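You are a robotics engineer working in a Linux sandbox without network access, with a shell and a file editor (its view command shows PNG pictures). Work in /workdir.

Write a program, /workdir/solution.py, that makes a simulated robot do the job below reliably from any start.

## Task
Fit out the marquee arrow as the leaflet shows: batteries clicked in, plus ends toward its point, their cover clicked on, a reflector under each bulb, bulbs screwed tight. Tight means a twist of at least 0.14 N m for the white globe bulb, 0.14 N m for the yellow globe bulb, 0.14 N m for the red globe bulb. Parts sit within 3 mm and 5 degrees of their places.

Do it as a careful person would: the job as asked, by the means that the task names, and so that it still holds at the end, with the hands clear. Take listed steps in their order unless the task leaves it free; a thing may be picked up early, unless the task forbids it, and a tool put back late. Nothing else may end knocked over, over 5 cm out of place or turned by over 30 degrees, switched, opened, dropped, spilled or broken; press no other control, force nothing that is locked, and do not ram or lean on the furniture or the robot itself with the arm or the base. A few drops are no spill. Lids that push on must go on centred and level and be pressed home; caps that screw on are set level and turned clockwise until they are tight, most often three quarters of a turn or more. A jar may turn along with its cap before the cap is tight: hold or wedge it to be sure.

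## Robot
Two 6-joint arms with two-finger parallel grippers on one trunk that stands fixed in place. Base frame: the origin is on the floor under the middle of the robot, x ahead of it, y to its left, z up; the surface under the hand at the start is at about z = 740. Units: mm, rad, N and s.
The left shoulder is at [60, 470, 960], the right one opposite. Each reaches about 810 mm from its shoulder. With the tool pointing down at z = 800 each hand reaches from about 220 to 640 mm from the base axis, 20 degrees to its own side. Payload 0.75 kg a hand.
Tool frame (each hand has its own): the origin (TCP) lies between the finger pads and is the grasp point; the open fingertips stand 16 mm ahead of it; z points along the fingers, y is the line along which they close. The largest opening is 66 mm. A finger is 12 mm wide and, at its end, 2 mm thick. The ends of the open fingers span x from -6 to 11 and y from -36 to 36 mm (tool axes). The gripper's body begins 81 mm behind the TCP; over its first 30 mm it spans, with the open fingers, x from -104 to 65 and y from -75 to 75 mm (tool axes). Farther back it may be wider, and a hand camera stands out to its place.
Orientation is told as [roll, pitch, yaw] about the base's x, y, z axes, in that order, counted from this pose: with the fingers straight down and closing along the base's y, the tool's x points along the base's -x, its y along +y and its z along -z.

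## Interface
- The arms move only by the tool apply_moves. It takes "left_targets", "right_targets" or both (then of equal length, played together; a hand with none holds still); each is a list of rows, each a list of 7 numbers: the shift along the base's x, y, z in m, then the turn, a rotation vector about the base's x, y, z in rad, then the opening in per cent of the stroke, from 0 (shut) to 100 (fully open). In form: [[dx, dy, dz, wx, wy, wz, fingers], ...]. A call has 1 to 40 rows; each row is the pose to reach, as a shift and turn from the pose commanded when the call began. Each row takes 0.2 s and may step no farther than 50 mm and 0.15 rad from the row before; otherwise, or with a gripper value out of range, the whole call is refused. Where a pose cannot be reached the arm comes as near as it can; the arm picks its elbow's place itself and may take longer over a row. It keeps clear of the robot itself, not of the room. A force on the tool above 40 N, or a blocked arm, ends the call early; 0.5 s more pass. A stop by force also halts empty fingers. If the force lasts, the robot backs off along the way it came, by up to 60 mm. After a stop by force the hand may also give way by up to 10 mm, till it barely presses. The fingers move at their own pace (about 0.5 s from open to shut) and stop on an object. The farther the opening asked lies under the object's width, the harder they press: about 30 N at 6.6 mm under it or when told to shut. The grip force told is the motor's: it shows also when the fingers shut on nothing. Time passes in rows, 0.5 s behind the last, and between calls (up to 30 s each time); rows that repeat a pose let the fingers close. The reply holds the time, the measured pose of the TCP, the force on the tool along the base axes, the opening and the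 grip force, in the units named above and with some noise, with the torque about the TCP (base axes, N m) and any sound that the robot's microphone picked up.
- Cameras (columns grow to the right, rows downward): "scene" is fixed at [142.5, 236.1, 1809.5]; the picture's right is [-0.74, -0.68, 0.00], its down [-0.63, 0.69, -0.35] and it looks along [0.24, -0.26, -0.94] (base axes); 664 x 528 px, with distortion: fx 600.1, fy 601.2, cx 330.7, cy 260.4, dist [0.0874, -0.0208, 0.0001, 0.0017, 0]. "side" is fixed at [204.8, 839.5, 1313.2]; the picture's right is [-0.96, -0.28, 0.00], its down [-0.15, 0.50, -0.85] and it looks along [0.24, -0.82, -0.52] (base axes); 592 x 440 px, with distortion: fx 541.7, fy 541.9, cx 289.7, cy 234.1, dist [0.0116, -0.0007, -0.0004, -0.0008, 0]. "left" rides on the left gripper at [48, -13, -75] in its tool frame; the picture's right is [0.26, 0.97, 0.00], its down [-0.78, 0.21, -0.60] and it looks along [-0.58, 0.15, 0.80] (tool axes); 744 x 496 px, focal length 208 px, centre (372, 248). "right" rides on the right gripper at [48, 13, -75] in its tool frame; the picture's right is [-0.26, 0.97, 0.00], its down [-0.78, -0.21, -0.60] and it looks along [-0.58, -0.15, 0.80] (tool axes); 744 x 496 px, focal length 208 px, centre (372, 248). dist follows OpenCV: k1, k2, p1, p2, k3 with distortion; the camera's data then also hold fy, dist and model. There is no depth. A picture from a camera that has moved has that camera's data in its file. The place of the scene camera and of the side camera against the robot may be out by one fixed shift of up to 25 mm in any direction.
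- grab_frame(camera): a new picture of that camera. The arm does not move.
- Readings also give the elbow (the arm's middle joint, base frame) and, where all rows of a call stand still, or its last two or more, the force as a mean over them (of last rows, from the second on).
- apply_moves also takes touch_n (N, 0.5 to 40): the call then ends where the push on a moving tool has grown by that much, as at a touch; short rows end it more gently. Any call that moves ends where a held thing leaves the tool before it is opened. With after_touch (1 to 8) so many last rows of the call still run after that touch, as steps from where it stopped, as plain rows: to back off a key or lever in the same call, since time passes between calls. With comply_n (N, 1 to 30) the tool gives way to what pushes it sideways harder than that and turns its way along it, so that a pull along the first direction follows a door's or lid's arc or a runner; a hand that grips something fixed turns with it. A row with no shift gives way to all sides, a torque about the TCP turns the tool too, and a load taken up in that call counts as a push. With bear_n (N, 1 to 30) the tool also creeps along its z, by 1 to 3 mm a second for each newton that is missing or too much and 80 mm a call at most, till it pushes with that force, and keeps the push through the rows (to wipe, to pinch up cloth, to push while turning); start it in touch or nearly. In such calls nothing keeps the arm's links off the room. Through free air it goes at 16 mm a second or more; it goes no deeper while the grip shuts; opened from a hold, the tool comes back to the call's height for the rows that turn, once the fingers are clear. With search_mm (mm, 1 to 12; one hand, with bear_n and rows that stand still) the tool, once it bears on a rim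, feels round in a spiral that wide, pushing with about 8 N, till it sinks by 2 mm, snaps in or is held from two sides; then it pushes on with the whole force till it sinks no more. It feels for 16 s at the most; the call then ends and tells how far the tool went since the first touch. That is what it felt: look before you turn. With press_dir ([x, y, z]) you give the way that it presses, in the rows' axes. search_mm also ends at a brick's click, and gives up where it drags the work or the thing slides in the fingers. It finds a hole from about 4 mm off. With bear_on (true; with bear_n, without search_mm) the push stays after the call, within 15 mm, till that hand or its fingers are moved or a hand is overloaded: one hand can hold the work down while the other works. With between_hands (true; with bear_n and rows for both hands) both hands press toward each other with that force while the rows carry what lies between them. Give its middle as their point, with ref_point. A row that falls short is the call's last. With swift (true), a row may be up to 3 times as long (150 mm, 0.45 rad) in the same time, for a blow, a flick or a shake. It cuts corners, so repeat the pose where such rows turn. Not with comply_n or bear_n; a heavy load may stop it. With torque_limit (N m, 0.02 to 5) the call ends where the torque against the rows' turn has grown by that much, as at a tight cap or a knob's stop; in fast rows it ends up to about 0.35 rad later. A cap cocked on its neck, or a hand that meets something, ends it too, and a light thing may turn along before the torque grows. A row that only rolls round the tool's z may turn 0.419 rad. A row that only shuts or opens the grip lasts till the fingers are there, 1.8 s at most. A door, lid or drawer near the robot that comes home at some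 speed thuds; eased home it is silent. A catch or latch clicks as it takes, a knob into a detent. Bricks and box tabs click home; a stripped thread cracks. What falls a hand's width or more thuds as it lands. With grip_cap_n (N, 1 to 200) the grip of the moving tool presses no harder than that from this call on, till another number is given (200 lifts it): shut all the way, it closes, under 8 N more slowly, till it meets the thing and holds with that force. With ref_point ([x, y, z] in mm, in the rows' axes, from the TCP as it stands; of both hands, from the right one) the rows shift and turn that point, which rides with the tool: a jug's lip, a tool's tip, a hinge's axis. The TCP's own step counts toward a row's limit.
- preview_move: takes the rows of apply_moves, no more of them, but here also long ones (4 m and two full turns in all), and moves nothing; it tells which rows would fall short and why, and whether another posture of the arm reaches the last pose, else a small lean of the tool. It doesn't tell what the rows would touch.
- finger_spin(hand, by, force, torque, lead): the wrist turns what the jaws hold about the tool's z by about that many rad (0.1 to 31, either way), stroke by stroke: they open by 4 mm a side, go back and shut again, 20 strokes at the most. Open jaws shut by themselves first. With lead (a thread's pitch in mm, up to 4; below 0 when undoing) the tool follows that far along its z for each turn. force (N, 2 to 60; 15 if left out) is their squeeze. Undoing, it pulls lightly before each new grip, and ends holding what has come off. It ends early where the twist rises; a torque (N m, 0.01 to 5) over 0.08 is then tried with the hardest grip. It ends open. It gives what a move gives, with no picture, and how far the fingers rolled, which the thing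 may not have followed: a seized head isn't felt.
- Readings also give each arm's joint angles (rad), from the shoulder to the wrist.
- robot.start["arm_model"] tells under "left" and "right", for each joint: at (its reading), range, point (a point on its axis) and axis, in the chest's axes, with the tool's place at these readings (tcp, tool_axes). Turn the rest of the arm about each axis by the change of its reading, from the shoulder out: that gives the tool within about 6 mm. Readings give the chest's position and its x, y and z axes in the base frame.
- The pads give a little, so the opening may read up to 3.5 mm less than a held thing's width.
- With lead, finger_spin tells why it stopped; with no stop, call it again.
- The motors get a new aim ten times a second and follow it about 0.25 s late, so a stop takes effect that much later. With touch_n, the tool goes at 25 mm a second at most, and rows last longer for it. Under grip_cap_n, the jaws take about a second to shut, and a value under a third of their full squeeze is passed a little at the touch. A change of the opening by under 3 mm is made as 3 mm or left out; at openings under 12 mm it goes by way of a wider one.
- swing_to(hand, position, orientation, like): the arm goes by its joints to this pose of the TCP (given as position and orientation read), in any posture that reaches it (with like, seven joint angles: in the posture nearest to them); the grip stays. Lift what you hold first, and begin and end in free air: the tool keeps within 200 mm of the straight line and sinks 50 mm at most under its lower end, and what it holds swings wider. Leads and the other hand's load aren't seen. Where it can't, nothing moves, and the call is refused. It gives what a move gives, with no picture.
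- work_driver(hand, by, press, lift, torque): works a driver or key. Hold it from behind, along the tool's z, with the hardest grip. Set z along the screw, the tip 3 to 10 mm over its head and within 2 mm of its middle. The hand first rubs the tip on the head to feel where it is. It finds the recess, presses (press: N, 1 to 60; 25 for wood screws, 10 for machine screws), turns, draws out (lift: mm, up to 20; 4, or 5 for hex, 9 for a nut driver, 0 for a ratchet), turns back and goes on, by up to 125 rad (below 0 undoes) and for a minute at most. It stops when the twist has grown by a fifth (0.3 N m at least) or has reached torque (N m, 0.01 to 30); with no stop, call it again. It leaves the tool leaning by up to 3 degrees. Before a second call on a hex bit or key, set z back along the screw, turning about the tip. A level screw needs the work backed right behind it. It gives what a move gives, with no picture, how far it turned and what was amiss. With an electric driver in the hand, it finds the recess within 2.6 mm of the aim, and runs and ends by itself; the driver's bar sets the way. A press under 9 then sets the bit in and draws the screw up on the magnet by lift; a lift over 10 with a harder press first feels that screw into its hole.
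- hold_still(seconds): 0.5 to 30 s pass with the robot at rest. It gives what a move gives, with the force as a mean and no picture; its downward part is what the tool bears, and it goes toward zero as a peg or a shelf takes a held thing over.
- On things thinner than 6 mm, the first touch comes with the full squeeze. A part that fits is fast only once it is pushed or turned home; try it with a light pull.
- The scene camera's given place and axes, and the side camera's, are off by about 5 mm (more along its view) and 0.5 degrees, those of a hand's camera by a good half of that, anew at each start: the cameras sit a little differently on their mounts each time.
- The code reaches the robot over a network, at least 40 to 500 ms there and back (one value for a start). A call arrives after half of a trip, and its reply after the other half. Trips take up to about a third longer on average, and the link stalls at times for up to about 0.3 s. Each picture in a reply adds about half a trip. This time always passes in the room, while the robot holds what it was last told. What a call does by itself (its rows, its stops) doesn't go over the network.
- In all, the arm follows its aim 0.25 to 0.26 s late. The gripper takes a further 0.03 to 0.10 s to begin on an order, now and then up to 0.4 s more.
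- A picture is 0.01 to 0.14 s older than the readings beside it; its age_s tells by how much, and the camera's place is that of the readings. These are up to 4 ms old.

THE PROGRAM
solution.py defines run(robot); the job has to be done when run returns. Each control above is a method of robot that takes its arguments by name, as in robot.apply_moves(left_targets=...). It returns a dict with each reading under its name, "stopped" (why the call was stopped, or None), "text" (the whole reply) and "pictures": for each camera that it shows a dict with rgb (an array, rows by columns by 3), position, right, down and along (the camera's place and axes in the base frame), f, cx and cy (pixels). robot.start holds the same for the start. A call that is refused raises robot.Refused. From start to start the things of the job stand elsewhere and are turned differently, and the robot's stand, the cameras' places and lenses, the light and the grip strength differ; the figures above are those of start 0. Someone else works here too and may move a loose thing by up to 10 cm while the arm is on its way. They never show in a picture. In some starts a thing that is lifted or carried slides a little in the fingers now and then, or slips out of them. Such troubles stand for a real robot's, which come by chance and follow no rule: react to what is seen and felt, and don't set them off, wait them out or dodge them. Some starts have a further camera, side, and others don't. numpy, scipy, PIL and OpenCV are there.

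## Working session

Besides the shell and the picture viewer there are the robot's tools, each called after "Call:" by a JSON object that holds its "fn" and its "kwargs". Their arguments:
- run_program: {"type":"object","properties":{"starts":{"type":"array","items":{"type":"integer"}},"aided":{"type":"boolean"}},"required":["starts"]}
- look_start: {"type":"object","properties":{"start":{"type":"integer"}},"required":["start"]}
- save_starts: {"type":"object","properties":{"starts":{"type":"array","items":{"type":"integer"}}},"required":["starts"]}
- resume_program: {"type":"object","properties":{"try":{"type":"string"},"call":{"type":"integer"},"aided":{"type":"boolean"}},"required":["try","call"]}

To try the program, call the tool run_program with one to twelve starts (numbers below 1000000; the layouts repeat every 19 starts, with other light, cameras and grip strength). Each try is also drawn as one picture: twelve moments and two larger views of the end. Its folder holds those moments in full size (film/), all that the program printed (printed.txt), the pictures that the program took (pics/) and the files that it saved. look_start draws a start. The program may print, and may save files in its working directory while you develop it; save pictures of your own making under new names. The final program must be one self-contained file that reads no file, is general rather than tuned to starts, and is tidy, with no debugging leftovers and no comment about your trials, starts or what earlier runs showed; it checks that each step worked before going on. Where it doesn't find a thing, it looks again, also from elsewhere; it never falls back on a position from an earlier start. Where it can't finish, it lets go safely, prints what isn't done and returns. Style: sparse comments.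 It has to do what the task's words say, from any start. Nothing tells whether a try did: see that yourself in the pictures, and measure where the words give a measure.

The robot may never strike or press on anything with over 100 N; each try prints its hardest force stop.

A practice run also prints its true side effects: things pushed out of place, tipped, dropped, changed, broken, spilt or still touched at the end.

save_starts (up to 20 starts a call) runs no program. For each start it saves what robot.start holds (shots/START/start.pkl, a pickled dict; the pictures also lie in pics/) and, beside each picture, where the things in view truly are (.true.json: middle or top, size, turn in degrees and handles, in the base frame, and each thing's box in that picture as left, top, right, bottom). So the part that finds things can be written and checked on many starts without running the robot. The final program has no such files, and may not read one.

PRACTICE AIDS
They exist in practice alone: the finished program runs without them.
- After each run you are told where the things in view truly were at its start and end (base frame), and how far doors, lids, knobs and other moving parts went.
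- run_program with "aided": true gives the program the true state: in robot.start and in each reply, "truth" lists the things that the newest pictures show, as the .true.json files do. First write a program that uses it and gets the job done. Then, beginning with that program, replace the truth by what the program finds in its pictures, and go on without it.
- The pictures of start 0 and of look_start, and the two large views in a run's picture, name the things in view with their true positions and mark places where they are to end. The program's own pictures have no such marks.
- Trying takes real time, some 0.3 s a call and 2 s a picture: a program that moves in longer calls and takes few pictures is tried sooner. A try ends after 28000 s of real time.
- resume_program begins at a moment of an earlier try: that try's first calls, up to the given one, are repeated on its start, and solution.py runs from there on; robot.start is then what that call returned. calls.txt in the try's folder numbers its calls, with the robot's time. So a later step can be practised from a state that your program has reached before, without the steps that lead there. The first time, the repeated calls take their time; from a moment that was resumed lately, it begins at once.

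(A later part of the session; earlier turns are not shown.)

```bash
cd /workdir && cat src/a_core.py
```

```text
"""Fits out the marquee arrow: batteries, cover, reflectors, bulbs."""
import copy
import itertools
import math
import re
from collections import namedtuple
from functools import cached_property, lru_cache

import cv2
import numpy as np
from scipy.optimize import least_squares
from scipy.sparse import csgraph, csr_matrix
from scipy.spatial.transform import Rotation

from harness import P, checkpoint, tb  #D
cv2.setNumThreads(1)

TABLE = 740.0
UP = np.array([0.0, 0.0, 1.0])
DOWNWARD = np.diag([-1.0, 1.0, -1.0])
STROKE, FINGERTIP = 66.0, 16.0
PLATE_FRONT, PLATE_TOP = 177.0, 834.0  # the plate that the arms stand on


class Trouble(Exception):
    """A step did not work."""


# ---------------------------------------------------------------- geometry

def vec(*values):
    return np.array(values, float)


def norm(v):
    return float(np.linalg.norm(v))


def unit(v):
    return v / (np.linalg.norm(v, axis=-1, keepdims=True) + 1e-12)


def rot(v):
    return cv2.Rodrigues(np.asarray(v, float))[0]


def rotvec(R):
    return Rotation.from_matrix(R).as_rotvec()


def rot_y(a):
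    c, s = math.cos(a), math.sin(a)
    return np.array([[c, 0, s], [0, 1, 0], [-s, 0, c]])


def rot_z(a):
    c, s = math.cos(a), math.sin(a)
    return np.array([[c, -s, 0], [s, c, 0], [0, 0, 1]])


def wrap(a):
    return (a + math.pi) % (2 * math.pi) - math.pi


def heading(v):
    return math.atan2(v[1], v[0])


def angle(a, b):
    return math.acos(np.clip(unit(a) @ unit(b), -1, 1))


def turn_onto(a, b):
    """The least rotation that takes direction a to direction b."""
    return rot(unit(np.cross(a, b)) * angle(a, b))


def framed(z, x):
    """The rotation with that z axis whose x axis is nearest to x."""
    y = unit(np.cross(z, x))
    return np.c_[np.cross(y, z), y, z]


class Pose:
    def __init__(self, p, R=None):
        self.p = np.array(p, float)
        self.R = np.eye(3) if R is None else R

    def __mul__(self, other):
        return Pose(self.p + self.R @ other.p, self.R @ other.R)

    def __call__(self, points):
        return np.asarray(points, float) @ self.R.T + self.p

    @property
    def inv(self):
        return Pose(-self.R.T @ self.p, self.R.T)

    @property
    def yaw(self):
        return heading(self.R[:, 0])

    def shifted(self, d):
        return Pose(self.p + d, self.R)

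    def turned(self, R, about):
        return Pose(about + R @ (self.p - about), R @ self.R)

    def nudged(self, x):
        return Pose(self.p + x[:3], rot(x[3:]) @ self.R)

    def minus(self, other):
        return np.r_[self.p - other.p, rotvec(self.R @ other.R.T)]


def flat(x, y, yaw, z=TABLE):
    return Pose([x, y, z], rot_z(yaw))


def pointing(p, yaw, lean=0.0):
    """Tool pose, fingers down, that leans toward its yaw about the closing line."""
    return Pose(p, rot_z(yaw) @ rot_y(-lean) @ DOWNWARD)


# -------------------------------------------------------------------- arms

class Chain:
    """Kinematics of one arm. Errors: 6 joint zeros, 3 shifts, 2 tilts, 3 lengths."""

    def __init__(self, model, chest, errors=np.zeros(14)):
        self.model, self.chest = model, chest
        points = np.array(model['point'])
        upper = points[3] - points[1]
        hand = np.array(model['tcp']) - points[5]
        side = model['axis'][0][2]
        self.signs = vec(side, 1, 1, side, 1, side)
        self.bend = math.atan2(norm(upper[:2]), upper[2]) - model['at'][1]
        self.lengths = vec(norm(upper), norm(points[5] - points[3]), norm(hand)) + errors[11:]
        self.zeros = errors[:6]
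        self.base = Pose(chest + points[1] + errors[6:9], rot(np.r_[errors[9:11], 0]))
        self.limits = np.delete(model['range'], 2, 0)

    def frames(self, q):
        q = q + self.zeros
        waist = self.base.R @ rot_z(q[0])
        elbow = self.base.p + self.lengths[0] * (waist @ rot_y(q[1] + self.bend))[:, 2]
        forearm = waist @ rot_y(q[1] + q[2]) @ rot_z(q[3])
        wrist = elbow + self.lengths[1] * forearm[:, 2]
        R = forearm @ rot_y(q[4]) @ rot_z(q[5])
        points = [self.base.p, self.base.p, elbow, wrist, wrist, wrist]
        axes = [waist[:, 2], waist[:, 1], waist[:, 1], forearm[:, 2], forearm[:, 1], R[:, 2]]
        return Pose(wrist + self.lengths[2] * R[:, 2], R), np.array(points), np.array(axes)

    def pose(self, q):
        return self.frames(q)[0]

    def jacobian(self, q):
        tool, points, axes = self.frames(q)
        return np.vstack([np.cross(axes, tool.p - points).T, axes.T])

    def span(self, tool):
        return norm(tool.p - self.lengths[2] * tool.R[:, 2] - self.base.p)

    def joints(self, tool, slack=1e-6):
        """Elbow-up joint angles; out of reach the arm is stretched toward the pose."""
        tool = self.base.inv * tool
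        a, b, c = self.lengths
        w = tool.p - c * tool.R[:, 2]
        d = min(norm(w), a + b - slack)
        q0 = heading(w)
        inner = math.acos(np.clip((a * a + d * d - b * b) / (2 * a * d), -1, 1))
        q1 = math.atan2(norm(w[:2]), w[2]) - inner - self.bend
        q2 = math.acos(np.clip((d * d - a * a - b * b) / (2 * a * b), -1, 1)) + self.bend
        M = (rot_z(q0) @ rot_y(q1 + q2)).T @ tool.R
        wrist = heading(M[:, 2]), math.acos(np.clip(M[2, 2], -1, 1)), math.atan2(M[2, 1], -M[2, 0])
        return vec(q0, q1, q2, *wrist) - self.zeros


class Arm:
    """Moves one arm in calibrated space and makes up for its joints' friction."""

    STIFFNESS = vec(150, 235, 235, 20, 20, 10)
    NOISE = vec(1.2, 2.0, 2.5, 4.0, 3.5, 4.0) * 1e-3
    SPAN = 594.0

    def __init__(self, robot, name):
        start = robot.start
        self.robot, self.name = robot, name
        self.side = 1 if name == 'left' else -1
        self.nominal = self.chain = Chain(start['arm_model'][name], np.array(start['chest position']))
        along = unit(vec(-0.5766, 0.1528 * self.side, 0.8026))
        right = unit(np.cross(np.cross(along, [0.256 * self.side, 0.9667, 0]), along))
        self.nominal_mount = self.mount = Pose([48.2, -12.75 * self.side, -75.0],
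                                               np.c_[right, np.cross(along, right), along])
        self.opening = STROKE
        self.read(start)
        self.command = Pose(self.nominal.pose(self.q).p, DOWNWARD)
        self.aim = self.nominal.joints(self.command)
        self.bias, self.play = np.zeros(6), vec(5.5, 12, 7.5, 2, 1.5, 4) * 1e-3
        self.bias = self.aim - self.aim_for(self.q)
        self.doubt = np.tile(np.diag([0.01, 0.002]) ** 2, (6, 1, 1))
        self.lost, self.clicked, self.held, self.load = False, False, None, np.zeros(6)

    @property
    def tool(self):
        return self.chain.pose(self.q)

    def read(self, reply):
        def get(key):
            return np.array(reply[f'{self.name}_{key}'], float)

        turn = Rotation.from_euler('xyz', get('orientation')).as_matrix()
        self.q = self.nominal.joints(Pose(get('position'), turn @ DOWNWARD))
        self.width = float(get('width'))
        self.force, self.torque = get('wrist_force'), get('torque')
        self.reply = reply

    def reaches(self, tool, margin=0.0):
        if self.chain.span(tool) > self.SPAN - margin:
            return False
        q = self.chain.joints(tool)
        inside = (q > self.chain.limits[:, 0] + 0.1) & (q < self.chain.limits[:, 1] - 0.1)
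        if not (inside.all() and q[4] > 0.3 and abs(q[3]) < 1.5):
            return False
        if tool.p[0] > PLATE_FRONT + 160:
            return True
        points = self.nominal.pose(q)(gripper_points(STROKE))
        return not ((points[:, 0] < PLATE_FRONT + 8) & (points[:, 2] < PLATE_TOP + 8)).any()

    def line(self, q, goal, pace=45.0):
        """Joint rows of an eased straight move from the joints q."""
        start, end = self.chain.pose(q), self.chain.joints(goal, 3.0)
        change = goal.minus(start)
        lean = np.cross(start.R[:, 2], goal.R[:, 2])
        lean = unit(lean) * angle(start.R[:, 2], goal.R[:, 2])
        steps = max(norm(change[:3]) / pace, norm(change[3:]) / 0.14, np.abs(end - q).max() / 0.2)
        count = int(1.3 * steps) + 2
        rows = []
        for t in np.linspace(0, 1, count + 1)[1:]:
            s = t + 0.3 * t * t * (1 - t) * 3 - 0.3 * t * (1 - t) ** 2
            row = self.chain.joints(Pose(start.p + s * change[:3], rot(s * lean) @ start.R), 3.0)
            row[5] = q[5] + s * (end[5] - q[5])
            rows.append(row)
        return rows

    def stretch(self, q):
        """How much more than usual the arm's own weight loads the shoulder."""
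        wrist = self.nominal.frames(q)[1][3] - self.nominal.base.p
        return vec(0, norm(wrist[:2]) / 555 - 0.72, 0, 0, 0, 0)

    def aim_for(self, q, way=0):
        """The motor aims under which the joints, coming that way, stop at q."""
        stretch = self.stretch(q)
        return q + self.bias - 0.04 * stretch + way * (1 + stretch) * self.play

    def aims(self, rows):
        """Motor aims that lead each joint through its friction; and each joint's last way."""
        aims, last, aim, way = [], self.q, self.aim - self.load, np.zeros(6)
        for row in rows:
            moving = np.abs(row - last) > 7e-4
            way = np.where(moving, np.sign(row - last), way)
            aim = np.where(moving, self.aim_for(row, way), aim)
            last = np.where(moving, row, last)
            aims.append(aim)
        return aims, way

    def strain(self, q, force):
        return self.chain.jacobian(q)[:3].T @ force / 1000 / self.STIFFNESS

    def send(self, aims, opening=None, **options):
        """Plays motor aims, split to the robot's limits; returns why it stopped, if it did."""
        if opening is not None:
            self.opening = min(opening, STROKE)
        rows, last = [], self.aim
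        for aim in aims:
            step = self.nominal.pose(aim).minus(self.nominal.pose(last))
            rolls = np.abs(aim - last)[:5].max() < 1e-9
            turn = abs(aim - last)[5] / 0.4 if rolls else norm(step[3:]) / 0.145
            parts = int(max(norm(step[:3]) / 48, turn)) + 1
            rows += [last + (aim - last) * (k + 1) / parts for k in range(parts)]
            last = aim
        while rows:
            targets = []
            for aim in rows[:40]:
                change = self.nominal.pose(aim).minus(self.command)
                if norm(change[3:]) > 2.9:
                    break
                targets.append([*(change[:3] / 1000), *change[3:], 100 * self.opening / STROKE])
            try:
                reply = self.robot.apply_moves(**{self.name + '_targets': targets}, **options)
            except self.robot.Refused as refusal:
                raise Trouble(str(refusal))
            self.aim = rows[len(targets) - 1]
            self.command = self.nominal.pose(self.aim)
            rows = rows[len(targets):]
            self.read(reply)
            self.clicked |= bool(re.search('heard.*(snap|click)', reply['text']))
            if reply['stopped']:
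                self.resync()
                return reply['stopped']
        return None

    def resync(self):
        """Guesses the robot's commanded pose after the robot itself has changed it."""
        self.aim, self.lost, self.load = self.aim_for(self.q), True, np.zeros(6)
        self.command = self.nominal.pose(self.aim)

    def follow(self, rows, opening=None, force=None, **options):
        """Moves through joint rows against a force; with none it learns the joints' sag and friction."""
        before = self.q
        aims, way = self.aims(rows)
        forces = np.broadcast_to(0 if force is None else force, (len(rows), 3))
        loads = np.array([self.strain(row, force) for row, force in zip(rows, forces)])
        self.load = loads[-1]
        stopped = self.send(aims + loads, opening, **options)
        if force is None and not stopped:
            if not self.lost and norm(self.tool.p - self.chain.pose(rows[-1]).p) > 30:
                self.resync()
                return 'the arm fell short'
            self.learn(way, np.abs(np.array(rows) - before).max(0))
        return stopped

    def learn(self, way, travel):
        if self.lost:
            self.aim, self.lost = self.aim_for(self.q, way), False
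            self.command = self.nominal.pose(self.aim)
            self.doubt[:, 0, 0] += (2 * self.NOISE + self.play * (way == 0)) ** 2
            return
        self.doubt[:, 0, 0] += (0.25 * self.NOISE) ** 2 + (0.012 * min(travel[:5].max(), 0.4)) ** 2
        self.doubt[:, 1, 1] += (0.002 * min(travel[:5].max(), 0.4)) ** 2
        surprises = self.aim - self.aim_for(self.q, way)
        for k in np.flatnonzero(way):
            h = vec(1, way[k])
            gain = self.doubt[k] @ h / (h @ self.doubt[k] @ h + self.NOISE[k] ** 2)
            self.bias[k] += gain[0] * surprises[k]
            self.play[k] = max(0, self.play[k] + gain[1] * surprises[k])
            self.doubt[k] -= np.outer(gain, h @ self.doubt[k])

    def move(self, *goals, opening=None, pace=45.0, force=None):
        rows = [self.q]
        for goal in goals:
            rows += self.line(rows[-1], goal, pace)
        stopped = self.follow(rows[1:], opening, force)
        if stopped:
            raise Trouble(stopped)

    def settle(self, goal, within=0.6, tries=4):
        """Corrects the pose until the tool is within so many mm of the goal."""
        for _ in range(tries):
            error = self.tool.minus(goal)
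            if norm(error[:3] * [1, 1, 0.5]) + 30 * norm(error[3:]) < within + 0.15:
                break
            self.move(goal, pace=12.0)

    def bear(self, q, force):
        """Presses with a force from where the joints q would put the tool."""
        self.load = self.strain(q, force)
        aim = self.aim_for(q) + self.load
        return self.send([(self.aim + aim) / 2, aim])

    def relax(self):
        return self.bear(self.q, np.zeros(3))

    def grip(self, opening, force=200):
        self.send([self.aim] * 2, opening, grip_cap_n=force)

    def look(self):
        picture = self.robot.grab_frame(camera=self.name)['pictures'][self.name]
        view = View(picture)
        self.q = view.q = self.nominal.joints(view.pose * self.nominal_mount.inv)
        view.arm, view.width = self, self.width
        view.pose = self.tool * self.mount
        return view
```

```bash
cd /workdir && grep -l thud runs/03[12]*/trace.txt; grep -h "^.*tighten" runs/032_*/trace.txt | cut -c1-200 | head -70
```

```text
[525] tighten [-0.29 -0.17 -0.01  0.21  0.2   0.43] 0.1 -0.966
[614] tighten [-0.31 -0.12 -0.01  0.23  0.2   0.25  0.43] 0.1 -1.39
[680] tighten [-0.43 -0.22 -0.04  0.26  0.25  0.25  0.43] 0.11 -1.12
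[816] tighten [-0.32 -0.2   0.03  0.35] 0.14 -2.11
[911] tighten [-0.26 -0.16  0.18  0.19  0.19  0.21  0.22  0.19  0.27  0.21  0.18  0.23] 0.12 -1.47
[932] tighten [-0.33 -0.17  0.01  0.22  0.24  0.24  0.24  0.22  0.28  0.22  0.24  0.27] 0.12 -2.78
[386] tighten [-0.33 -0.14 -0.01  0.19  0.27  0.24  0.24  0.24  0.27  0.25  0.23  0.41] 0.1 -1.08
[454] tighten [-0.22 -0.07  0.07  0.19  0.18  0.21  0.22  0.2   0.18  0.24  0.21  0.2 ] 0.04 -1.17
[468] tighten [-0.28 -0.1   0.11  0.28  0.26  0.32] 0.04 -2.65
[545] tighten [-0.32 -0.18  0.1   0.12  0.15  0.12  0.19  0.22  0.21  0.25  0.19  0.27] 0.1 -0.581
[629] tighten [-0.25 -0.12  0.19  0.2   0.2   0.22  0.21  0.24  0.17  0.28  0.17  0.27] 0.07 -1.94
[408] tighten [-0.3  -0.13  0.08  0.22  0.26  0.25  0.27  0.27  0.25  0.27  0.28  0.27] 0.1 -1.41
[478] tighten [-0.43 -0.22  0.    0.21  0.21  0.2   0.23  0.57] 0.12 -1.52
[547] tighten [-0.44 -0.21  0.08  0.2   0.21  0.22  0.24  0.16  0.19  0.25  0.16  0.3 ] 0.12 -1.26
[617] tighten [-0.38 -0.19  0.01  0.24  0.22  0.21  0.22  0.21  0.2   0.25  0.25  0.23] 0.1 -1.3
[722] tighten [-0.45 -0.17 -0.02  0.23  0.18  0.23  0.24  0.26  0.21  0.2   0.26  0.36] 0.1 -2.37
[420] tighten [-0.37 -0.23 -0.01  0.19  0.23  0.42] 0.11 2.5
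[491] tighten [-0.27 -0.17  0.01  0.15  0.23  0.15  0.17  0.18  0.22  0.18  0.24  0.24] 0.1 -1.31
[508] tighten [-0.35 -0.17 -0.04  0.23  0.18  0.19  0.21  0.39] 0.1 -2.74
[579] tighten [-0.41 -0.08  0.17  0.2   0.22  0.25  0.21  0.15  0.24  0.26  0.28  0.26] 0.1 -1.77
[651] tighten [-0.31 -0.12  0.07  0.25  0.24  0.27  0.26  0.26  0.25  0.25  0.24  0.39] 0.1 -1.7
[720] tighten [-0.32 -0.15  0.22  0.16  0.23  0.23  0.21  0.16  0.24  0.25  0.21  0.39] 0.1 -1.31
[549] tighten [-0.35 -0.19  0.21  0.17  0.22  0.18  0.23  0.23  0.2   0.24  0.25  0.23] 0.09 -1.29
[612] tighten [-0.46 -0.16 -0.06  0.19  0.41] 0.13 -1.15
[686] tighten [-0.41 -0.12  0.    0.24  0.24  0.41] 0.1 -0.966
[831] tighten [-0.34 -0.2  -0.04  0.22  0.19  0.17  0.22  0.19  0.21  0.19  0.25  0.36] 0.13 -2.5
[918] tighten [-0.3  -0.22  0.19  0.25  0.22  0.25  0.41] 0.1 -1.12
[416] tighten [-0.28 -0.23  0.01  0.2   0.21  0.2   0.27  0.23  0.26  0.24  0.21  0.28] 0.085 -2.33
[498] tighten [-0.31 -0.19  0.05  0.19  0.2   0.31] 0.11 -1.22
[570] tighten [-0.28 -0.05  0.01  0.21  0.21  0.24  0.26  0.19  0.25  0.27  0.21  0.25] 0.07 -1.35
[681] tighten [-0.32 -0.15  0.03  0.19  0.28  0.25  0.17  0.23  0.24  0.21  0.24  0.23] 0.11 -2.61
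[702] tighten [-0.34 -0.17  0.16  0.15  0.19  0.23  0.23  0.25  0.2   0.2   0.21  0.22] 0.11 -2.75
[721] tighten [-0.43 -0.14  0.12  0.2   0.22  0.18  0.19  0.23  0.23  0.41] 0.11 -2.76
[794] tighten [-0.44 -0.11  0.    0.19  0.21  0.2   0.24  0.21  0.21  0.21  0.25  0.25] 0.1 -1.29
[421] tighten [-0.3  -0.22  0.07  0.18  0.25  0.22  0.24  0.28  0.27  0.29] 0.1 -1.02
[492] tighten [-0.44 -0.19 -0.01  0.26  0.25  0.21  0.22  0.24  0.24  0.24  0.31] 0.09 -1.08
[560] tighten [-0.3  -0.16  0.01  0.19  0.22  0.15  0.16  0.17  0.2   0.16  0.2   0.19] 0.1 -0.944
[578] tighten [-0.38 -0.16  0.05  0.16  0.19  0.2   0.28  0.17  0.37] 0.1 -2.6
[646] tighten [-0.42 -0.06  0.21  0.19  0.26  0.26  0.23  0.25  0.3 ] 0.1 -1.11
[715] tighten [0.1  0.14 0.13 0.15 0.15 0.1 ] 0.11 3
[732] tighten [-0.43 -0.17  0.    0.25  0.25  0.19  0.38] 0.11 -2.26
[750] tighten [0.12 0.25 0.24 0.24 0.21 0.22 0.18 0.22 0.26] 0.1 3
[772] tighten [-0.41 -0.13  0.24  0.23  0.21  0.21  0.23  0.18  0.26  0.19  0.27  0.32] 0.1 -2.46
[837] tighten [-0.32 -0.16  0.04  0.24  0.22  0.21  0.52] 0.11 -1.59
[908] tighten [-0.36 -0.12  0.02  0.19  0.26  0.23  0.19  0.23  0.25  0.27  0.25  0.45] 0.09 -1.17
[971] tighten [-0.3  -0.2   0.04  0.26  0.25  0.36] 0.09 -1.08
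[1040] tighten [-0.42 -0.13  0.02  0.26  0.26  0.26  0.22  0.28  0.27  0.31] 0.1 -1.2
[518] tighten [-0.52 -0.14  0.    0.17  0.16  0.16  0.17  0.16  0.16  0.2   0.21  0.23] 0.13 -2.57
[535] tighten [-0.51 -0.35 -0.17  0.16  0.2   0.21  0.27  0.37] 0.13 -2.84
[622] tighten [-0.41 -0.13  0.14  0.23  0.23  0.23  0.3 ] 0.12 -0.99
[697] tighten [-0.44 -0.18 -0.03  0.16  0.16  0.22  0.16  0.23  0.21  0.19  0.24  0.22] 0.13 -1.41
[713] tighten [-0.31 -0.12  0.05  0.16  0.21  0.23  0.31] 0.13 -2.81
[775] tighten [-0.25 -0.15  0.09  0.28  0.3 ] 0.06 -0.938
[921] tighten [-0.23 -0.07  0.06  0.24  0.23  0.26  0.26  0.27  0.32] 0.085 -2.47
[459] tighten [0.37] 0.1 2.94
[531] tighten [-0.26  0.05  0.11  0.17  0.19  0.15  0.16  0.16  0.21  0.19  0.17  0.2 ] 0.09 -1.32
[547] tighten [-0.16  0.09  0.23  0.17  0.19  0.22  0.19  0.18  0.32] 0.09 -2.77
[619] tighten [-0.29 -0.15  0.06  0.21  0.19  0.24  0.19  0.25  0.25  0.28  0.2   0.3 ] 0.07 -1.23
[701] tighten [-0.4  -0.23  0.21  0.2   0.21  0.4 ] 0.1 -1.06
[768] tighten [-0.46 -0.06  0.02  0.21  0.19  0.21  0.42] 0.1 -1.29
[417] tighten [-0.33 -0.13  0.08  0.21  0.22  0.21  0.2   0.23  0.23  0.22  0.25  0.48] 0.09 -1.11
[486] tighten [-0.31 -0.16  0.05  0.18  0.26  0.26  0.28  0.17  0.27  0.34] 0.1 -1.09
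[554] tighten [-0.3  -0.19 -0.01  0.16  0.22  0.2   0.26  0.58] 0.1 -1.31
[640] tighten [-0.43 -0.15  0.01  0.23  0.29] 0.11 -2.07
[711] tighten [-0.28 -0.17  0.22  0.23  0.21  0.26  0.53] 0.1 -1.05
```

```bash
cd /workdir && grep -l thud runs/*/trace.txt; W=200 ./trc 032_start62 | grep -n -B12 -A8 "tighten" | cut -c1-200 | tail -60
```

```text
runs/026_start25/trace.txt
281-[442] stopped: stopped in row 14 (right hand): the torque grew by the amount asked; the commanded pose is now the measured one
282-[442] turn 5.74 1.55 [-0.4 -0.23 -1.95] [-2.9 -3.2 -0.2] [0.11 0.01 -0.32] 37.1
283:[454] tighten [-0.22 -0.07 0.07 0.19 0.18 0.21 0.22 0.2 0.18 0.24 0.21 0.2] 0.04 -1.17
284-[458] arrow [-0.05 -0.1 -0.05 0.21 -0.11 2.39] 0.762 61
285-[458] regrip [0.06 -0.11 0.06] 0.972 35 TRUE [262, -74, 781] y-65 t0
286-[462] stopped: stopped in row 3 (right hand): the torque grew by the amount asked; the commanded pose is now the measured one
287-[462] turn 5.74 0.145 [-0.15 -0.06 -0.3] [-0.3 -0.2 -0.5] [0.04 0.16 -0.19] 37.8
288:[468] tighten [-0.28 -0.1 0.11 0.28 0.26 0.32] 0.04 -2.65
289-[472] arrow [-0.26 -0.34 0.08 0.75 0.14 -3.52] 0.864 102
290-[472] seated yellow 3 [0.08 -0.08 0.2 -0. -0. -0.] 1 36 TRUE [261, -74, 781] y-70 t0
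291-[472] checkpoint ('yellow', 2)
292-[475] globe [516.89 -425.65 783.29] from [-0.57 -4.29 -0.7] 0.972 35 TRUE [518, -424, 775] y94 t0
293-[475] grasp [516.89 -425.65 788.29] slant 2e-06 axis in hand [0. 0. -1.] True
294-[478] near [0.02 0.1 0.13] 0.972 35
295-[481] settled [-0.21 0.58 -0.52]
296-[482] gripped 37.1 13.6 [0.06 -0.76 -0.42]
--
302-[493] peck 0 [-1.16 1.36 8.91] [0.8 0.4 5.4]
303-[496] turn 5.74 5.73 [-0.29 -0.79 -4.51] [3.8 3.6 -3.7] [-0.03 0.12 0.09] 36.7
304-[502] arrow [0.7 0.31 0.21 1.05 -1.53 6.] 0.941 144
305-[502] regrip [-0.19 -0.06 5.81] 0.917 33 TRUE [352, -62, 788] y-16 t0
306-[509] turn 5.74 5.74 [-0.8 -0.39 -4.13] [-4.3 -8.1 1.4] [0.17 0.02 0.06] 37.1
307-[515] arrow [-0.15 -0.46 0.33 0.83 -2.58 -3.57] 0.912 134
308-[515] regrip [-0.15 0.01 3.19] 0.944 34 TRUE [351, -63, 785] y17 t0
309-[522] turn 5.74 5.73 [-0.19 -0.02 -3.2] [2.9 3. 6.1] [-0.18 -0.05 0.16] 36.7
310-[528] arrow [0.09 -0.09 0.24 0.24 -1.45 -0.47] 0.938 136
311-[528] regrip [-0.13 0.05 0.48] 0.944 34 TRUE [351, -63, 782] y48 t0
312-[533] stopped: stopped in row 18 (right hand): the torque grew by the amount asked; the commanded pose is now the measured one
313-[533] turn 5.74 2.14 [-1.32 -1.08 -1.49] [-4. -3.5 1.3] [0.07 -0.1 -0.3] 37.1
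314:[545] tighten [-0.32 -0.18 0.1 0.12 0.15 0.12 0.19 0.22 0.21 0.25 0.19 0.27] 0.1 -0.581
315-[549] arrow [-0.9 -0.39 -0.02 1.03 0.02 -9.08] 0.762 128
316-[549] seated yellow 2 [0.05 0.27 -0.21 0.04 0.03 0.01] 0.944 34 TRUE [350, -64, 781] y-80 t0
317-[549] checkpoint ('white', 1)
318-[551] globe [337.18 -281.26 762.76] from [-2.17 -1.54 0.25] 0.944 34 TRUE [336, -288, 759] y-135 t69
319-[551] axis [0.32 0.93 0.17] 80 12.4
320-[553] globe [337.23 -282.04 762.53] from [0.05 -0.79 -0.23] 0.917 33 TRUE [336, -288, 759] y-135 t69
321-[553] axis [0.26 0.91 0.33] 70.4 21.3
322-[553] grasp [338.76 -278.52 766.67] slant 0.68 axis in hand [-0.48 0.22 -0.85] True
--
334-[576] regrip [0.08 0.12 8.85] 0.944 34 TRUE [299, -15, 790] y85 t0
335-[581] turn 5.74 5.74 [-0.15 0.02 -4.31] [-2.9 -6.4 3.8] [0.08 0.06 0.05] 36.7
336-[587] arrow [0.35 -0.07 0.12 1.24 2.03 -0.46] 0.886 140
337-[587] regrip [0.05 0.12 6.24] 0.914 32 TRUE [299, -16, 787] y117 t0
338-[593] turn 5.74 5.73 [-1.76 -0.75 -3.27] [-1.5 -3.5 3.7] [-0.06 0.36 0.08] 38.6
339-[599] arrow [-1.48 -0.75 -0.06 1.4 1.85 -11.25] 0.92 150
340-[599] regrip [0.08 0.06 3.53] 0.944 34 TRUE [297, -17, 784] y149 t0
341-[605] turn 5.74 5.73 [-3.49 -3.47 -4.92] [1.2 2.9 -0.2] [0.04 0.2 0.06] 36.7
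342-[613] arrow [-3.55 -3.2 -0.08 1.57 1.83 -23.24] 0.922 153
343-[613] regrip [0.08 0.13 0.74] 0.944 34 TRUE [294, -20, 781] y-180 t0
344-[617] stopped: stopped in row 8 (right hand): the torque grew by the amount asked; the commanded pose is now the measured one
345-[617] turn 5.74 0.781 [-1.19 0.02 -0.94] [0.9 3. -0.4] [-0.11 0.07 -0.25] 37.4
346:[629] tighten [-0.25 -0.12 0.19 0.2 0.2 0.22 0.21 0.24 0.17 0.28 0.17 0.27] 0.07 -1.94
347-[633] arrow weak 0.0679 11
348-[633] arrow [2.28 8.45 0.66 0.02 0.24 -123.69] 0.0884 16
349-[633] TROUBLE the arrow is not where it was
350-[633] checkpoint trouble
351-[637] scene arrow None had [291.53 -17.89 -1.49] TRUE [294, -18, 752] y-102 t0
352-[637] trays [0.01 0.13 -3.14] [-1.71 -0.43 -0.]
353-[637] listed white [425. -394. 784.] 1 TRUE [425, -395, 775] y93 t0
354-[642] arrow weak 0.0566 9
```

```bash
cd /workdir && for s in 68 73 71 72; do echo == $s; W=180 ./tt 032_start$s 6 2 | cut -c1-180; done | head -150
```

```text
== 68
[328] near [-0.5 -0.08 1.94] 1 30
[329] settled [-0.66 -0.12 0.59]
[330] gripped 36.8 12.8 [-0.56 0.19 -1.21]
[332] held [-0.94 -0.41 4.35] [0.92 0.24 -0.31] moved [-0.83 0.17 0.56 -0. -0. -0.] 1 18
[332] put down [401.06 -247.59 768.35] 2e-06 [-0.92 0.24 0.31] 3 -3
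[333] stopped: stopped in row 3 (right hand): the held thing left the tool
[333] TROUBLE stopped in row 3 (right hand): the held thing left the tool
[336] scene arrow (array([413.9 , -2.06, 2.76]), 0.5691489361702128) had [414.06 -1.45 2.77] TRUE [410, 1, 752] y159 t0
[336] trays [0.11 -0.12 -3.14] [-0.02 -0.05 -0.]
== 73
[321] trays [-0.01 -0.09 3.14] [0.05 0.03 -0.]
[321] route [[423, -2.62, -0.39], [343, 77.38, -1.57], [343, 67.38, -1.7]]
[321] pull right (array([16.55, -63.9 , 25.]), 2.0000888986069337e-06) 28 28
[323] arrow [-1.14 -0.78 -0.08 -1.32 -0.04 -2.76] 0.847 172
[327] pinch 3 [0.06 -1.24 -0.02] TRUE [428, 0, 752] y-22 t0
[328] stopped: stopped in row 3 (right hand): the held thing left the tool
[330] TROUBLE stopped in row 3 (right hand): the held thing left the tool
[333] scene arrow (array([423.88, -2.58, -0.38]), 0.884020618556701) had [421.86 -3.4 -0.39] TRUE [429, 0, 752] y-22 t0
[333] trays [-0.15 0.7 -0.] [0.02 0.11 0.]
== 71
[192] held [1.51 0.13 10.35] [0.92 0.02 0.39] moved [-0.1 0.05 0.19 -3.23 -21.1 8.01] 0.613 19
[192] lying -0.332 4.86 [-0.32 -1.35 4.86]
[196] press 4 [1.69 1.99 6.89] [-3.7 4.3 1.2] False
[197] press 8 [1.69 2.09 6.9] [-0.5 0.6 4.2] False
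[199] held [1.57 0.15 10.05] [0.92 0.02 0.38] moved [0.06 0.01 -0.3 -0.01 2.38 -0.13] 0.633 19
[199] lying -0.329 5.05 [-0.29 -1.44 5.05]
[203] TROUBLE the battery cannot be put in as it is held
[204] put down [344.28 390.7 762.59] 0.3 [-0.96 0.28 -0.09] 1 -3
[211] scene arrow (array([361.07, 31.61, -2.56]), 0.9310344827586207) had [361.83 31.37 -2.56] TRUE [362, 35, 752] y-146 t0
--
[288] held [3.66 -0.07 7.21] [0.85 -0.02 0.53] moved [0.28 0.03 -1.28 -0.92 5.83 1.54] 0.545 18
[288] lying -0.437 9.69 [0.7 -0.75 9.69]
[292] press 4 [1.98 1.69 7.09] [-0.9 1.3 1.7] False
[293] press 8 [1.98 1.69 7.09] [0.2 -0.6 7.] False
[295] held [3.75 0.08 7.15] [0.85 -0.02 0.52] moved [0.09 0.15 -0.07 2.38 8.31 -3.8] 0.625 20
[295] lying -0.431 9.74 [0.58 -0.81 9.74]
[299] TROUBLE the battery cannot be put in as it is held
[300] put down [345.48 390.45 762.59] 0.3 [-0.94 0.23 -0.24] 1 -3
[307] scene arrow (array([359.77, 32.68, -2.55]), 0.9285714285714286) had [360.31 32.36 -2.55] TRUE [360, 36, 752] y-145 t0
--
[455] pull left (array([16.55, -63.9 , 25.]), 2.0000888986069337e-06) 23 23
[457] arrow [0.29 0.47 -0.31 0.44 -1.22 1.94] 0.728 147
[460] pinch 2.7 [0.4 0.31 -0.21] TRUE [360, 37, 752] y-145 t0
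[461] raise 6 7.63 [1.3 -2.8 -9.6]
[462] stopped: stopped in row 13 (left hand): the held thing left the tool
[462] slid 6 [-18.68 26.63 14.99 -0.02 -0.01 0.51] [-1.6 1.6 0.4] [-0.05 -0.05 0.03] 0
[464] TROUBLE stopped in row 13 (left hand): the held thing left the tool
[467] scene arrow (array([386.12, 23.47, -2.94]), 0.8817733990147784) had [383.8 7.32 3.08] TRUE [387, 27, 752] y-167 t0
[467] trays [0.01 0.02 0.] [-0.17 -0.08 -0.]
== 72
[811] held [0.32 -0.18 5.26] [-0.47 -0.02 -0.88] moved [-0.29 -0.27 0.39 -10.98 15.7 5.78] 0.758 25
[811] arrow [0.05 -0.21 0.13 0.37 -0.81 -0.7] 0.748 86
[814] peck 0 [2.82 -1.19 9.61] [-9.2 -5.5 5.4]
[816] turn 3.5 3.98 [4.14 -4.73 -1.42] [-4.1 -9.7 7.2] [-0.09 -0.07 0.09] 36.5
[823] arrow [0.75 0.54 0.05 0.31 -1.46 -4.31] 0.746 144
[823] regrip [-1.03 -1.26 2.26] 0.194 7 TRUE [465, -127, 775] y-115 t82
[823] TROUBLE the bulb is not in its socket
[827] scene arrow (array([407.55, -76.42, 2.82]), 0.9147727272727273) had [407.68 -75.65 2.82] TRUE [404, -78, 752] y162 t0
[827] trays [0.07 -0.02 -0.] [-1.71 0.02 -0.]
```

```bash
cd /workdir && cat src/f_bench.py; sed -n 352,400p src/g_hand.py
```

```text
# --------------------------------------------------------------- the bench

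BATTERY_SEAT, COVER_SEAT, BULB_SEAT, THREAD, PITCH = 15.0, 16.0, 48.0, 9.0, 3.0
RACK, IN_RACK = (70, 100, 45), RACK_TOP + 25
MARGIN = 0.06  # room kept under a point of the hand, per mm that it lies from the tool's origin
ALL_WAYS = unit(np.array(list(np.ndindex(3, 3, 3))) - 1.0)
LYING = Pose([0, 0, 0], rot_y(math.pi / 2))
# Balls, as x, y, z and radius in its own frame, that together hold a part.
BALLS = {'battery': [[0, 0, z, 7.5] for z in range(-20, 21, 5)],
         'reflector': [[r * math.cos(a), r * math.sin(a), z, 5] for a in ROUND[::2] for r, z in ((20, 12), (12, 5))],
         'cover': ([[x, y, 4, 6] for x in range(-28, 29, 7) for y in range(-24, 25, 8)]
                   + [[x, 0, 15, 6] for x in range(-10, 11, 5)]),
         **dict.fromkeys(BULBS, [[0, 0, 0, GLOBE], [0, 0, -19, 9.5], [0, 0, -27, 6.5], [0, 0, -32, 6.5]])}


class Part:
    def __init__(self, kind, pose, eye=None, score=1.0):
        self.kind, self.pose, self.eye, self.score = kind, pose, eye, score

    def near(self, pose, within):
        return norm((self.pose.p - pose.p)[:2]) < within

    def in_line(self, pose, within):
        """Whether that pose lies on the line of sight along which the part was seen."""
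        return norm(np.cross(unit(self.pose.p - self.eye), pose.p - self.eye)) < within

    @property
    def surface(self):
        balls = self.balls
        return np.vstack([balls[:, :3] + balls[:, 3:] * way for way in ALL_WAYS])

    @property
    def balls(self):
        balls = np.array(BALLS[self.kind], float)
        return np.c_[self.pose(balls[:, :3]), balls[:, 3]]


class Awkward(Trouble):
    """The held part has to be laid down and taken anew."""


class Missing(Trouble):
    def __init__(self, part, complaint='is not where it was seen'):
        super().__init__(f'the {part.kind} {complaint}')
        self.part = part


@lru_cache(None)
def gripper_points(opening):
    """Points on the fingers, the gripper's body and the camera, in the tool frame."""
    points = []
    for back in (0, 3, 7, 12, 18, 25, 33, 42, 52, 65, 85):
        for x in np.linspace(max(-1.6 - 0.36 * back, -27), min(8 + 0.2 * back + 0.5 * max(0, back - 50), 27), 3):
            for y in (0.1 * back, min(2.4 + 0.426 * back, 28)):
                points += [[x, side * (opening / 2 + y), FINGERTIP - back] for side in (1, -1)]
    points += [[x, y, -81] for x in np.linspace(-104, 65, 12) for y in np.linspace(-75, 75, 11) if min(abs(x), abs(y)) < 46]
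    points += [[x, y, -111] for x in (-108, 70) for y in np.linspace(-45, 45, 7)]
    return np.array(points + [[x, y, -68] for x in (40, 60) for y in (-28, -14, 0, 14, 28)])


def cells(points):
    """Columns and rows of points in the maps."""
    return ((np.asarray(points)[..., :2] - GRID[0, 0]) / PIXEL)[..., ::-1]


def stamp(heights, corners, top, filled=True):
    layer, polygon = np.zeros_like(heights), [np.int32(cells(corners) * 16)]
    if filled:
        cv2.fillPoly(layer, polygon, top, shift=4)
    else:
        cv2.polylines(layer, polygon, True, top, 2, shift=4)
    np.maximum(heights, layer, out=heights)


def stamp_ball(heights, centre, radius):
    column, row = cells(centre).round().astype(int)
    window = slice(max(row - 12, 0), max(row + 13, 0)), slice(max(column - 12, 0), max(column + 13, 0))
    rise = radius ** 2 - ((GRID[window] - centre[:2]) ** 2).sum(-1)
    heights[window] = np.maximum(heights[window], (centre[2] + np.sqrt(np.abs(rise))) * (rise > 0))


def widened(heights, margin):
    size = 2 * round(margin / PIXEL) + 1
    return cv2.dilate(heights, cv2.getStructuringElement(cv2.MORPH_ELLIPSE, (size, size)))


def distances(mask):
    return np.minimum(cv2.distanceTransform(np.uint8(mask == 0), cv2.DIST_L2, 5), 999) * PIXEL


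def headroom(heights, poses, points):
    """For each pose, how far the lowest of the points that ride on it is above what lies under it."""
    world = np.einsum('nij,kj->nki', [pose.R for pose in poses], points) + np.array([pose.p for pose in poses])[:, None]
    return (world[..., 2] - MARGIN * np.linalg.norm(points, axis=1) - sample(heights, cells(world).round())).min(1)


class Bench:
    """What is known of the table: trays, clutter, the arrow with its fitted parts, and loose parts."""

    def __init__(self, arrow, trays, clutter):
        self.arrow = self.home = arrow
        self.loose, self.fitted, self.begun = [], set(), None
        corners = np.vstack([trays[name](rectangle(*TRAYS[name])) for name in trays] + [arrow(lifted(OUTLINE, 0))])
        self.known = cv2.convexHull(np.float32(corners[:, :2]))[:, 0].astype(float)
        self.inside = np.float32(depth_inside(self.known, GRID))
        clutter = (clutter > 0) & (self.inside < -5)
        self.clutter = np.float32(TABLE + np.minimum(30 + 1.4 * distances(~clutter), 150) * clutter)
        self.set_trays(trays)

    def set_trays(self, trays):
        self.trays, self.ground = trays, self.clutter.copy()
        for name, tray in trays.items():
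            stamp(self.ground, tray(rectangle(*TRAYS[name])), TRAY_FLOOR)
            stamp(self.ground, tray(rectangle(*np.subtract(TRAYS[name], 2))), TRAY_RIM, filled=False)
        stamp(self.ground, trays['right'](rectangle(*RACK)), RACK_TOP)

    def racked(self, centre):
        """Whether a globe at that point belongs to a bulb that stands in a hole of the rack."""
        return box(RACK[0] - 12, RACK[1] - 12, RACK[2])(*self.trays['right'].inv(centre)[:2]) and abs(centre[2] - IN_RACK) < 4

    @staticmethod
    def seat(kind, k):
        """Where a part belongs, in the arrow's frame."""
        if kind == 'battery':
            return LYING.shifted(HOLDER + [0, (0, SLOT_PITCH, -SLOT_PITCH)[k], BATTERY_SEAT])
        if kind == 'cover':
            return Pose(HOLDER + COVER_SEAT * UP)
        return Pose(SOCKETS[k] + UP * (FLOOR if kind == 'reflector' else BULB_SEAT))

    @property
    def filled(self):
        """The seats that have a part in them, home or not."""
        return self.fitted | ({self.begun} - {None})

    def ground_at(self, point):
        return float(sample(self.ground, cells([point]).round())[0])

    def serves(self, states, arm, point, reach):
        """Whether the arm can press down on that point of the arrow, in each of the arrow's states."""
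        world = placed(states, point)
        near = np.linalg.norm((world - arm.chain.base.p)[..., :2], axis=-1) < reach
        return (near & (world[..., 0] > PLATE_FRONT + 78) & (sample(self.inside, cells(world)) > 0))[..., 0]

    def overhang(self, states):
        """How far each corner of the arrow lies beyond what is known to be table."""
        return -sample(self.inside, cells(placed(states, OUTLINE)))

    def at_home(self, states, shift, turn):
        change = states - state_of(self.home)
        return (np.linalg.norm(change[..., :2], axis=-1) < shift) & (np.abs(wrap(change[..., 2])) < turn)

    def heights(self, without=None, arrow=True, walls=True):
        heights, outline = self.ground.copy(), self.arrow(lifted(OUTLINE, 0))
        parts = [part for part in self.loose if arrow or depth_inside(outline, part.pose.p) < -12]
        if arrow:
            stamp(heights, outline, ARROW_FOOT + FLOOR)
            stamp(heights, outline, ARROW_FOOT + WALL_TOP * walls, filled=False)
            for half, middle, top in ((29, 0, 8), (8, -21, 22), (8, 21, 22)):
                stamp(heights, self.arrow(rectangle(half, 28.5, HOLDER[0] + middle)), ARROW_FOOT + top)
            for socket in SOCKETS:
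                stamp(heights, self.arrow(arc(socket, SOCKET_RADIUS, ROUND, None)[0]), ARROW_FOOT + SOCKET_TOP)
            parts += [Part(kind, self.arrow * self.seat(kind, k)) for kind, k in self.fitted]
        for part in parts:
            if part is not without:
                for ball in part.balls:
                    stamp_ball(heights, ball[:3], ball[3])
        return heights


# -------------------------------------------------------- moving the arrow

RIM = np.vstack([segment(a, b, out, int(norm(b - a) / 12) + 2, None)[0] for a, b, _, out in walls()])
WEIGHT_CENTRE, SAFE_OVERHANG, MOST_OVERHANG = vec(-10, 0, 0), 70, 125


def state_of(arrow):
    return vec(*arrow.p[:2], arrow.yaw)


def placed(states, points):
    """Where points of the arrow lie in each state."""
    x, y, yaw = np.moveaxis(np.asarray(states)[..., None], -2, 0)
    c, s, (u, v) = np.cos(yaw), np.sin(yaw), np.atleast_2d(points).T[:2]
    return lifted(np.stack([x + c * u - s * v, y + s * u + c * v], -1), TABLE)


def drag_load(before, after):
    """Force and moment about its origin that slide the arrow, per unit of friction, in its own frame."""
    feet = lifted(OUTLINE, 0)
    ways = unit((before.inv * after)(feet) - feet)
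    return ways.mean(0), np.cross(feet, ways).mean(0)[2]


class Routes:
    """The ways along which the arrow can slide over the table from where it is. A state is x, y, yaw."""

    STEP = vec(10, 10, math.radians(7.5))
    LEVER = vec(1, 1, 160)

    def __init__(self, bench):
        self.bench, self.start = bench, state_of(bench.arrow)
        taken = bench.heights(arrow=False) > TABLE + 1
        blocked = taken | (GRID[..., 0] < PLATE_FRONT - 10)
        blocked |= bench.inside < np.where(GRID[..., 0] > bench.known[:, 0].mean(), -60, -MOST_OVERHANG)
        # A touch can set a loose part rolling, so its distance counts half.
        self.gaps = np.minimum(distances(blocked) - 1, distances(taken & (bench.ground == TABLE)) / 2 + 2.5)
        self.least = min(6.0, float(self.gap(self.start)) - 2)
        counts = vec(30, 24, 24).astype(int)
        axes = [np.arange(-n, n + (k < 2)) for k, n in enumerate(counts)]
        self.states = self.start + np.stack(np.meshgrid(*axes, indexing='ij'), -1) * self.STEP
        gap = np.stack([self.gap(states) for states in self.states])
        beyond = np.stack([bench.overhang(states).max(-1) for states in self.states]) - SAFE_OVERHANG
        toll = np.where(gap >= self.least, 1 + (np.maximum(0, 25 - gap) / 9) ** 2 + np.maximum(0, beyond) / 12, np.inf)
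        toll[[0, -1]] = toll[:, [0, -1]] = np.inf
        index, links = np.arange(toll.size).reshape(toll.shape), []
        for step in np.array(list(np.ndindex(3, 3, 3))[14:]) - 1:
            cost = norm(step * self.STEP * self.LEVER) * (toll + np.roll(toll, step, (0, 1, 2))) / 2
            links.append([a[np.isfinite(cost)] for a in (cost, index, np.roll(index, step, (0, 1, 2)))])
        cost, a, b = (np.concatenate(column) for column in zip(*links))
        self.links = np.r_[cost, cost], np.r_[a, b], np.r_[b, a]
        self.states, self.toll = self.states.reshape(-1, 3), toll.ravel()
        self.costs, self.before = self.spread(np.where(index == index[tuple(counts)], 0, np.inf).ravel())

    def spread(self, prices):
        """For each state the least sum of a way's cost and the price at its end; and the next state on it."""
        count, ends, (cost, a, b) = len(prices), np.flatnonzero(np.isfinite(prices)), self.links
        graph = csr_matrix((np.r_[cost, prices[ends] + 1], (np.r_[a, np.full(len(ends), count)], np.r_[b, ends])),
                           shape=(count + 1,) * 2)
        return [column[:count] for column in csgraph.dijkstra(graph, indices=count, return_predecessors=True)]

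    def gap(self, states):
        """The arrow's distance from other things; below zero where it might tip off the table."""
        held = sample(self.bench.inside, cells(placed(states, WEIGHT_CENTRE)))[..., 0] > 25
        return np.where(held, sample(self.gaps, cells(placed(states, RIM))).min(-1), -99)

    def toward(self, goals):
        """Ways to the first of some sets of states, with an eye on the later ones; the best way first."""
        prices = np.zeros(len(self.states))
        for goal in goals[:0:-1]:
            if np.isfinite(self.costs[goal]).any():
                prices = np.where(goal, prices + 3 * self.toll, np.inf)
                prices = np.minimum(prices, self.spread(prices)[0] + 250)
        total = np.where(goals[0], self.costs + prices + 10 * self.toll, np.inf)
        while np.isfinite(total.min()):
            end = int(np.argmin(total))
            total[np.linalg.norm((self.states - self.states[end]) * self.LEVER, axis=1) < 25] = np.inf
            corners = self.corners(end)
            P('route', np.array(corners).round(2).tolist())  #D
            legs = [np.linspace(a, b, int(norm((b - a) * self.LEVER) / 9) + 2)[1:] for a, b in zip(corners, corners[1:])]
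            yield [self.bench.arrow] + [flat(*state, ARROW_FOOT) for leg in legs for state in leg]

    def corners(self, end):
        way = [end]
        while self.before[way[-1]] < len(self.states):
            way.append(self.before[way[-1]])
        way = self.states[way[::-1]]
        way[:, 2] = np.unwrap(way[:, 2])
        gaps, corners, k = self.gap(way), [way[0]], 0
        while k < len(way) - 1:
            k = next(n for n in range(len(way) - 1, k, -1) if n == k + 1 or self.direct(way[k:n + 1], gaps[k:n + 1]))
            corners.append(way[k])
        return corners

    def direct(self, way, gaps):
        wanted = np.minimum(np.interp(np.linspace(0, 1, 40), np.linspace(0, 1, len(gaps)), gaps) - 3, 16)
        return bool((self.gap(np.linspace(way[0], way[-1], 40)) >= np.maximum(wanted, self.least - 1)).all())
            for roll in (0, 0.2, -0.2) if seat else ():
                if not self.grasp_for(Part(part.kind, part.pose.turned(rot_z(roll), base)), seat):
                    break
                good += 1
            options.append((-good, (tool, part)))
            if good == 3:
                break
        tool, part = best(options, f'there is no room to put the {self.held.kind} down')
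        P('put down', tool.p, slant(tool), (tool.R @ self.held.pose.R)[:, 2], len(options), min(cost for cost, _ in options))  #D
        self.travel(tool.shifted(20 * UP))
        self.move(tool, pace=12.0, force=NO_FORCE)
        self.let_go(14)
        self.move(self.tool.shifted(40 * UP))
        self.bench.loose.append(part)

    def placing(self, seat):
        """The tool's best pose for putting the held part in a seat."""
        heights = self.bench.heights()
        if self.held.kind in BULBS:
            options = [(0, pose) for pose in self.stroke(self.held, seat, heights)[:1]]
        else:
            options = [option for option in zip(*self.placings(self.held, seat, heights)) if option[0] < np.inf]
        if not options:
            raise Awkward(f'the {self.held.kind} cannot be put in as it is held')
        return best(options, None)

    def approach(self, k, tool=None):
        """Brings the held part just over seat k; the seat's pose and the tool's pose for it, as pictures have them."""
        kind, local = KINDS[self.held.kind], self.bench.seat(self.held.kind, k)
        for _ in range(8):
            near, hold = tool is not None, self.held.pose.R[:, 2]
            if near:
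                self.move(tool.shifted((kind.rim + 3) * UP), pace=15.0)
            else:
                tool = self.placing(self.bench.arrow * local)
                self.travel(tool.shifted((kind.rim + 14) * UP))
            view = self.look()
            self.see_held(view)
            seat = Pose(self.see_arrow(view)(local.p), self.bench.arrow.R @ local.R)
            tool = min(placements(self.held, seat), key=lambda pose: norm(pose.minus(tool)[3:]))
            if angle(hold, self.held.pose.R[:, 2]) > 0.12 or not self.reaches(tool, -5):
                self.move(self.tool.shifted(12 * UP))
                tool = None
            elif near:
                return seat, tool
        raise Awkward(f'the {self.held.kind} keeps sliding in the fingers')

    def entries(self, k):
        """Lowers the held part at seat k, again and again round the aim; yields whenever it gets past the rim."""
```

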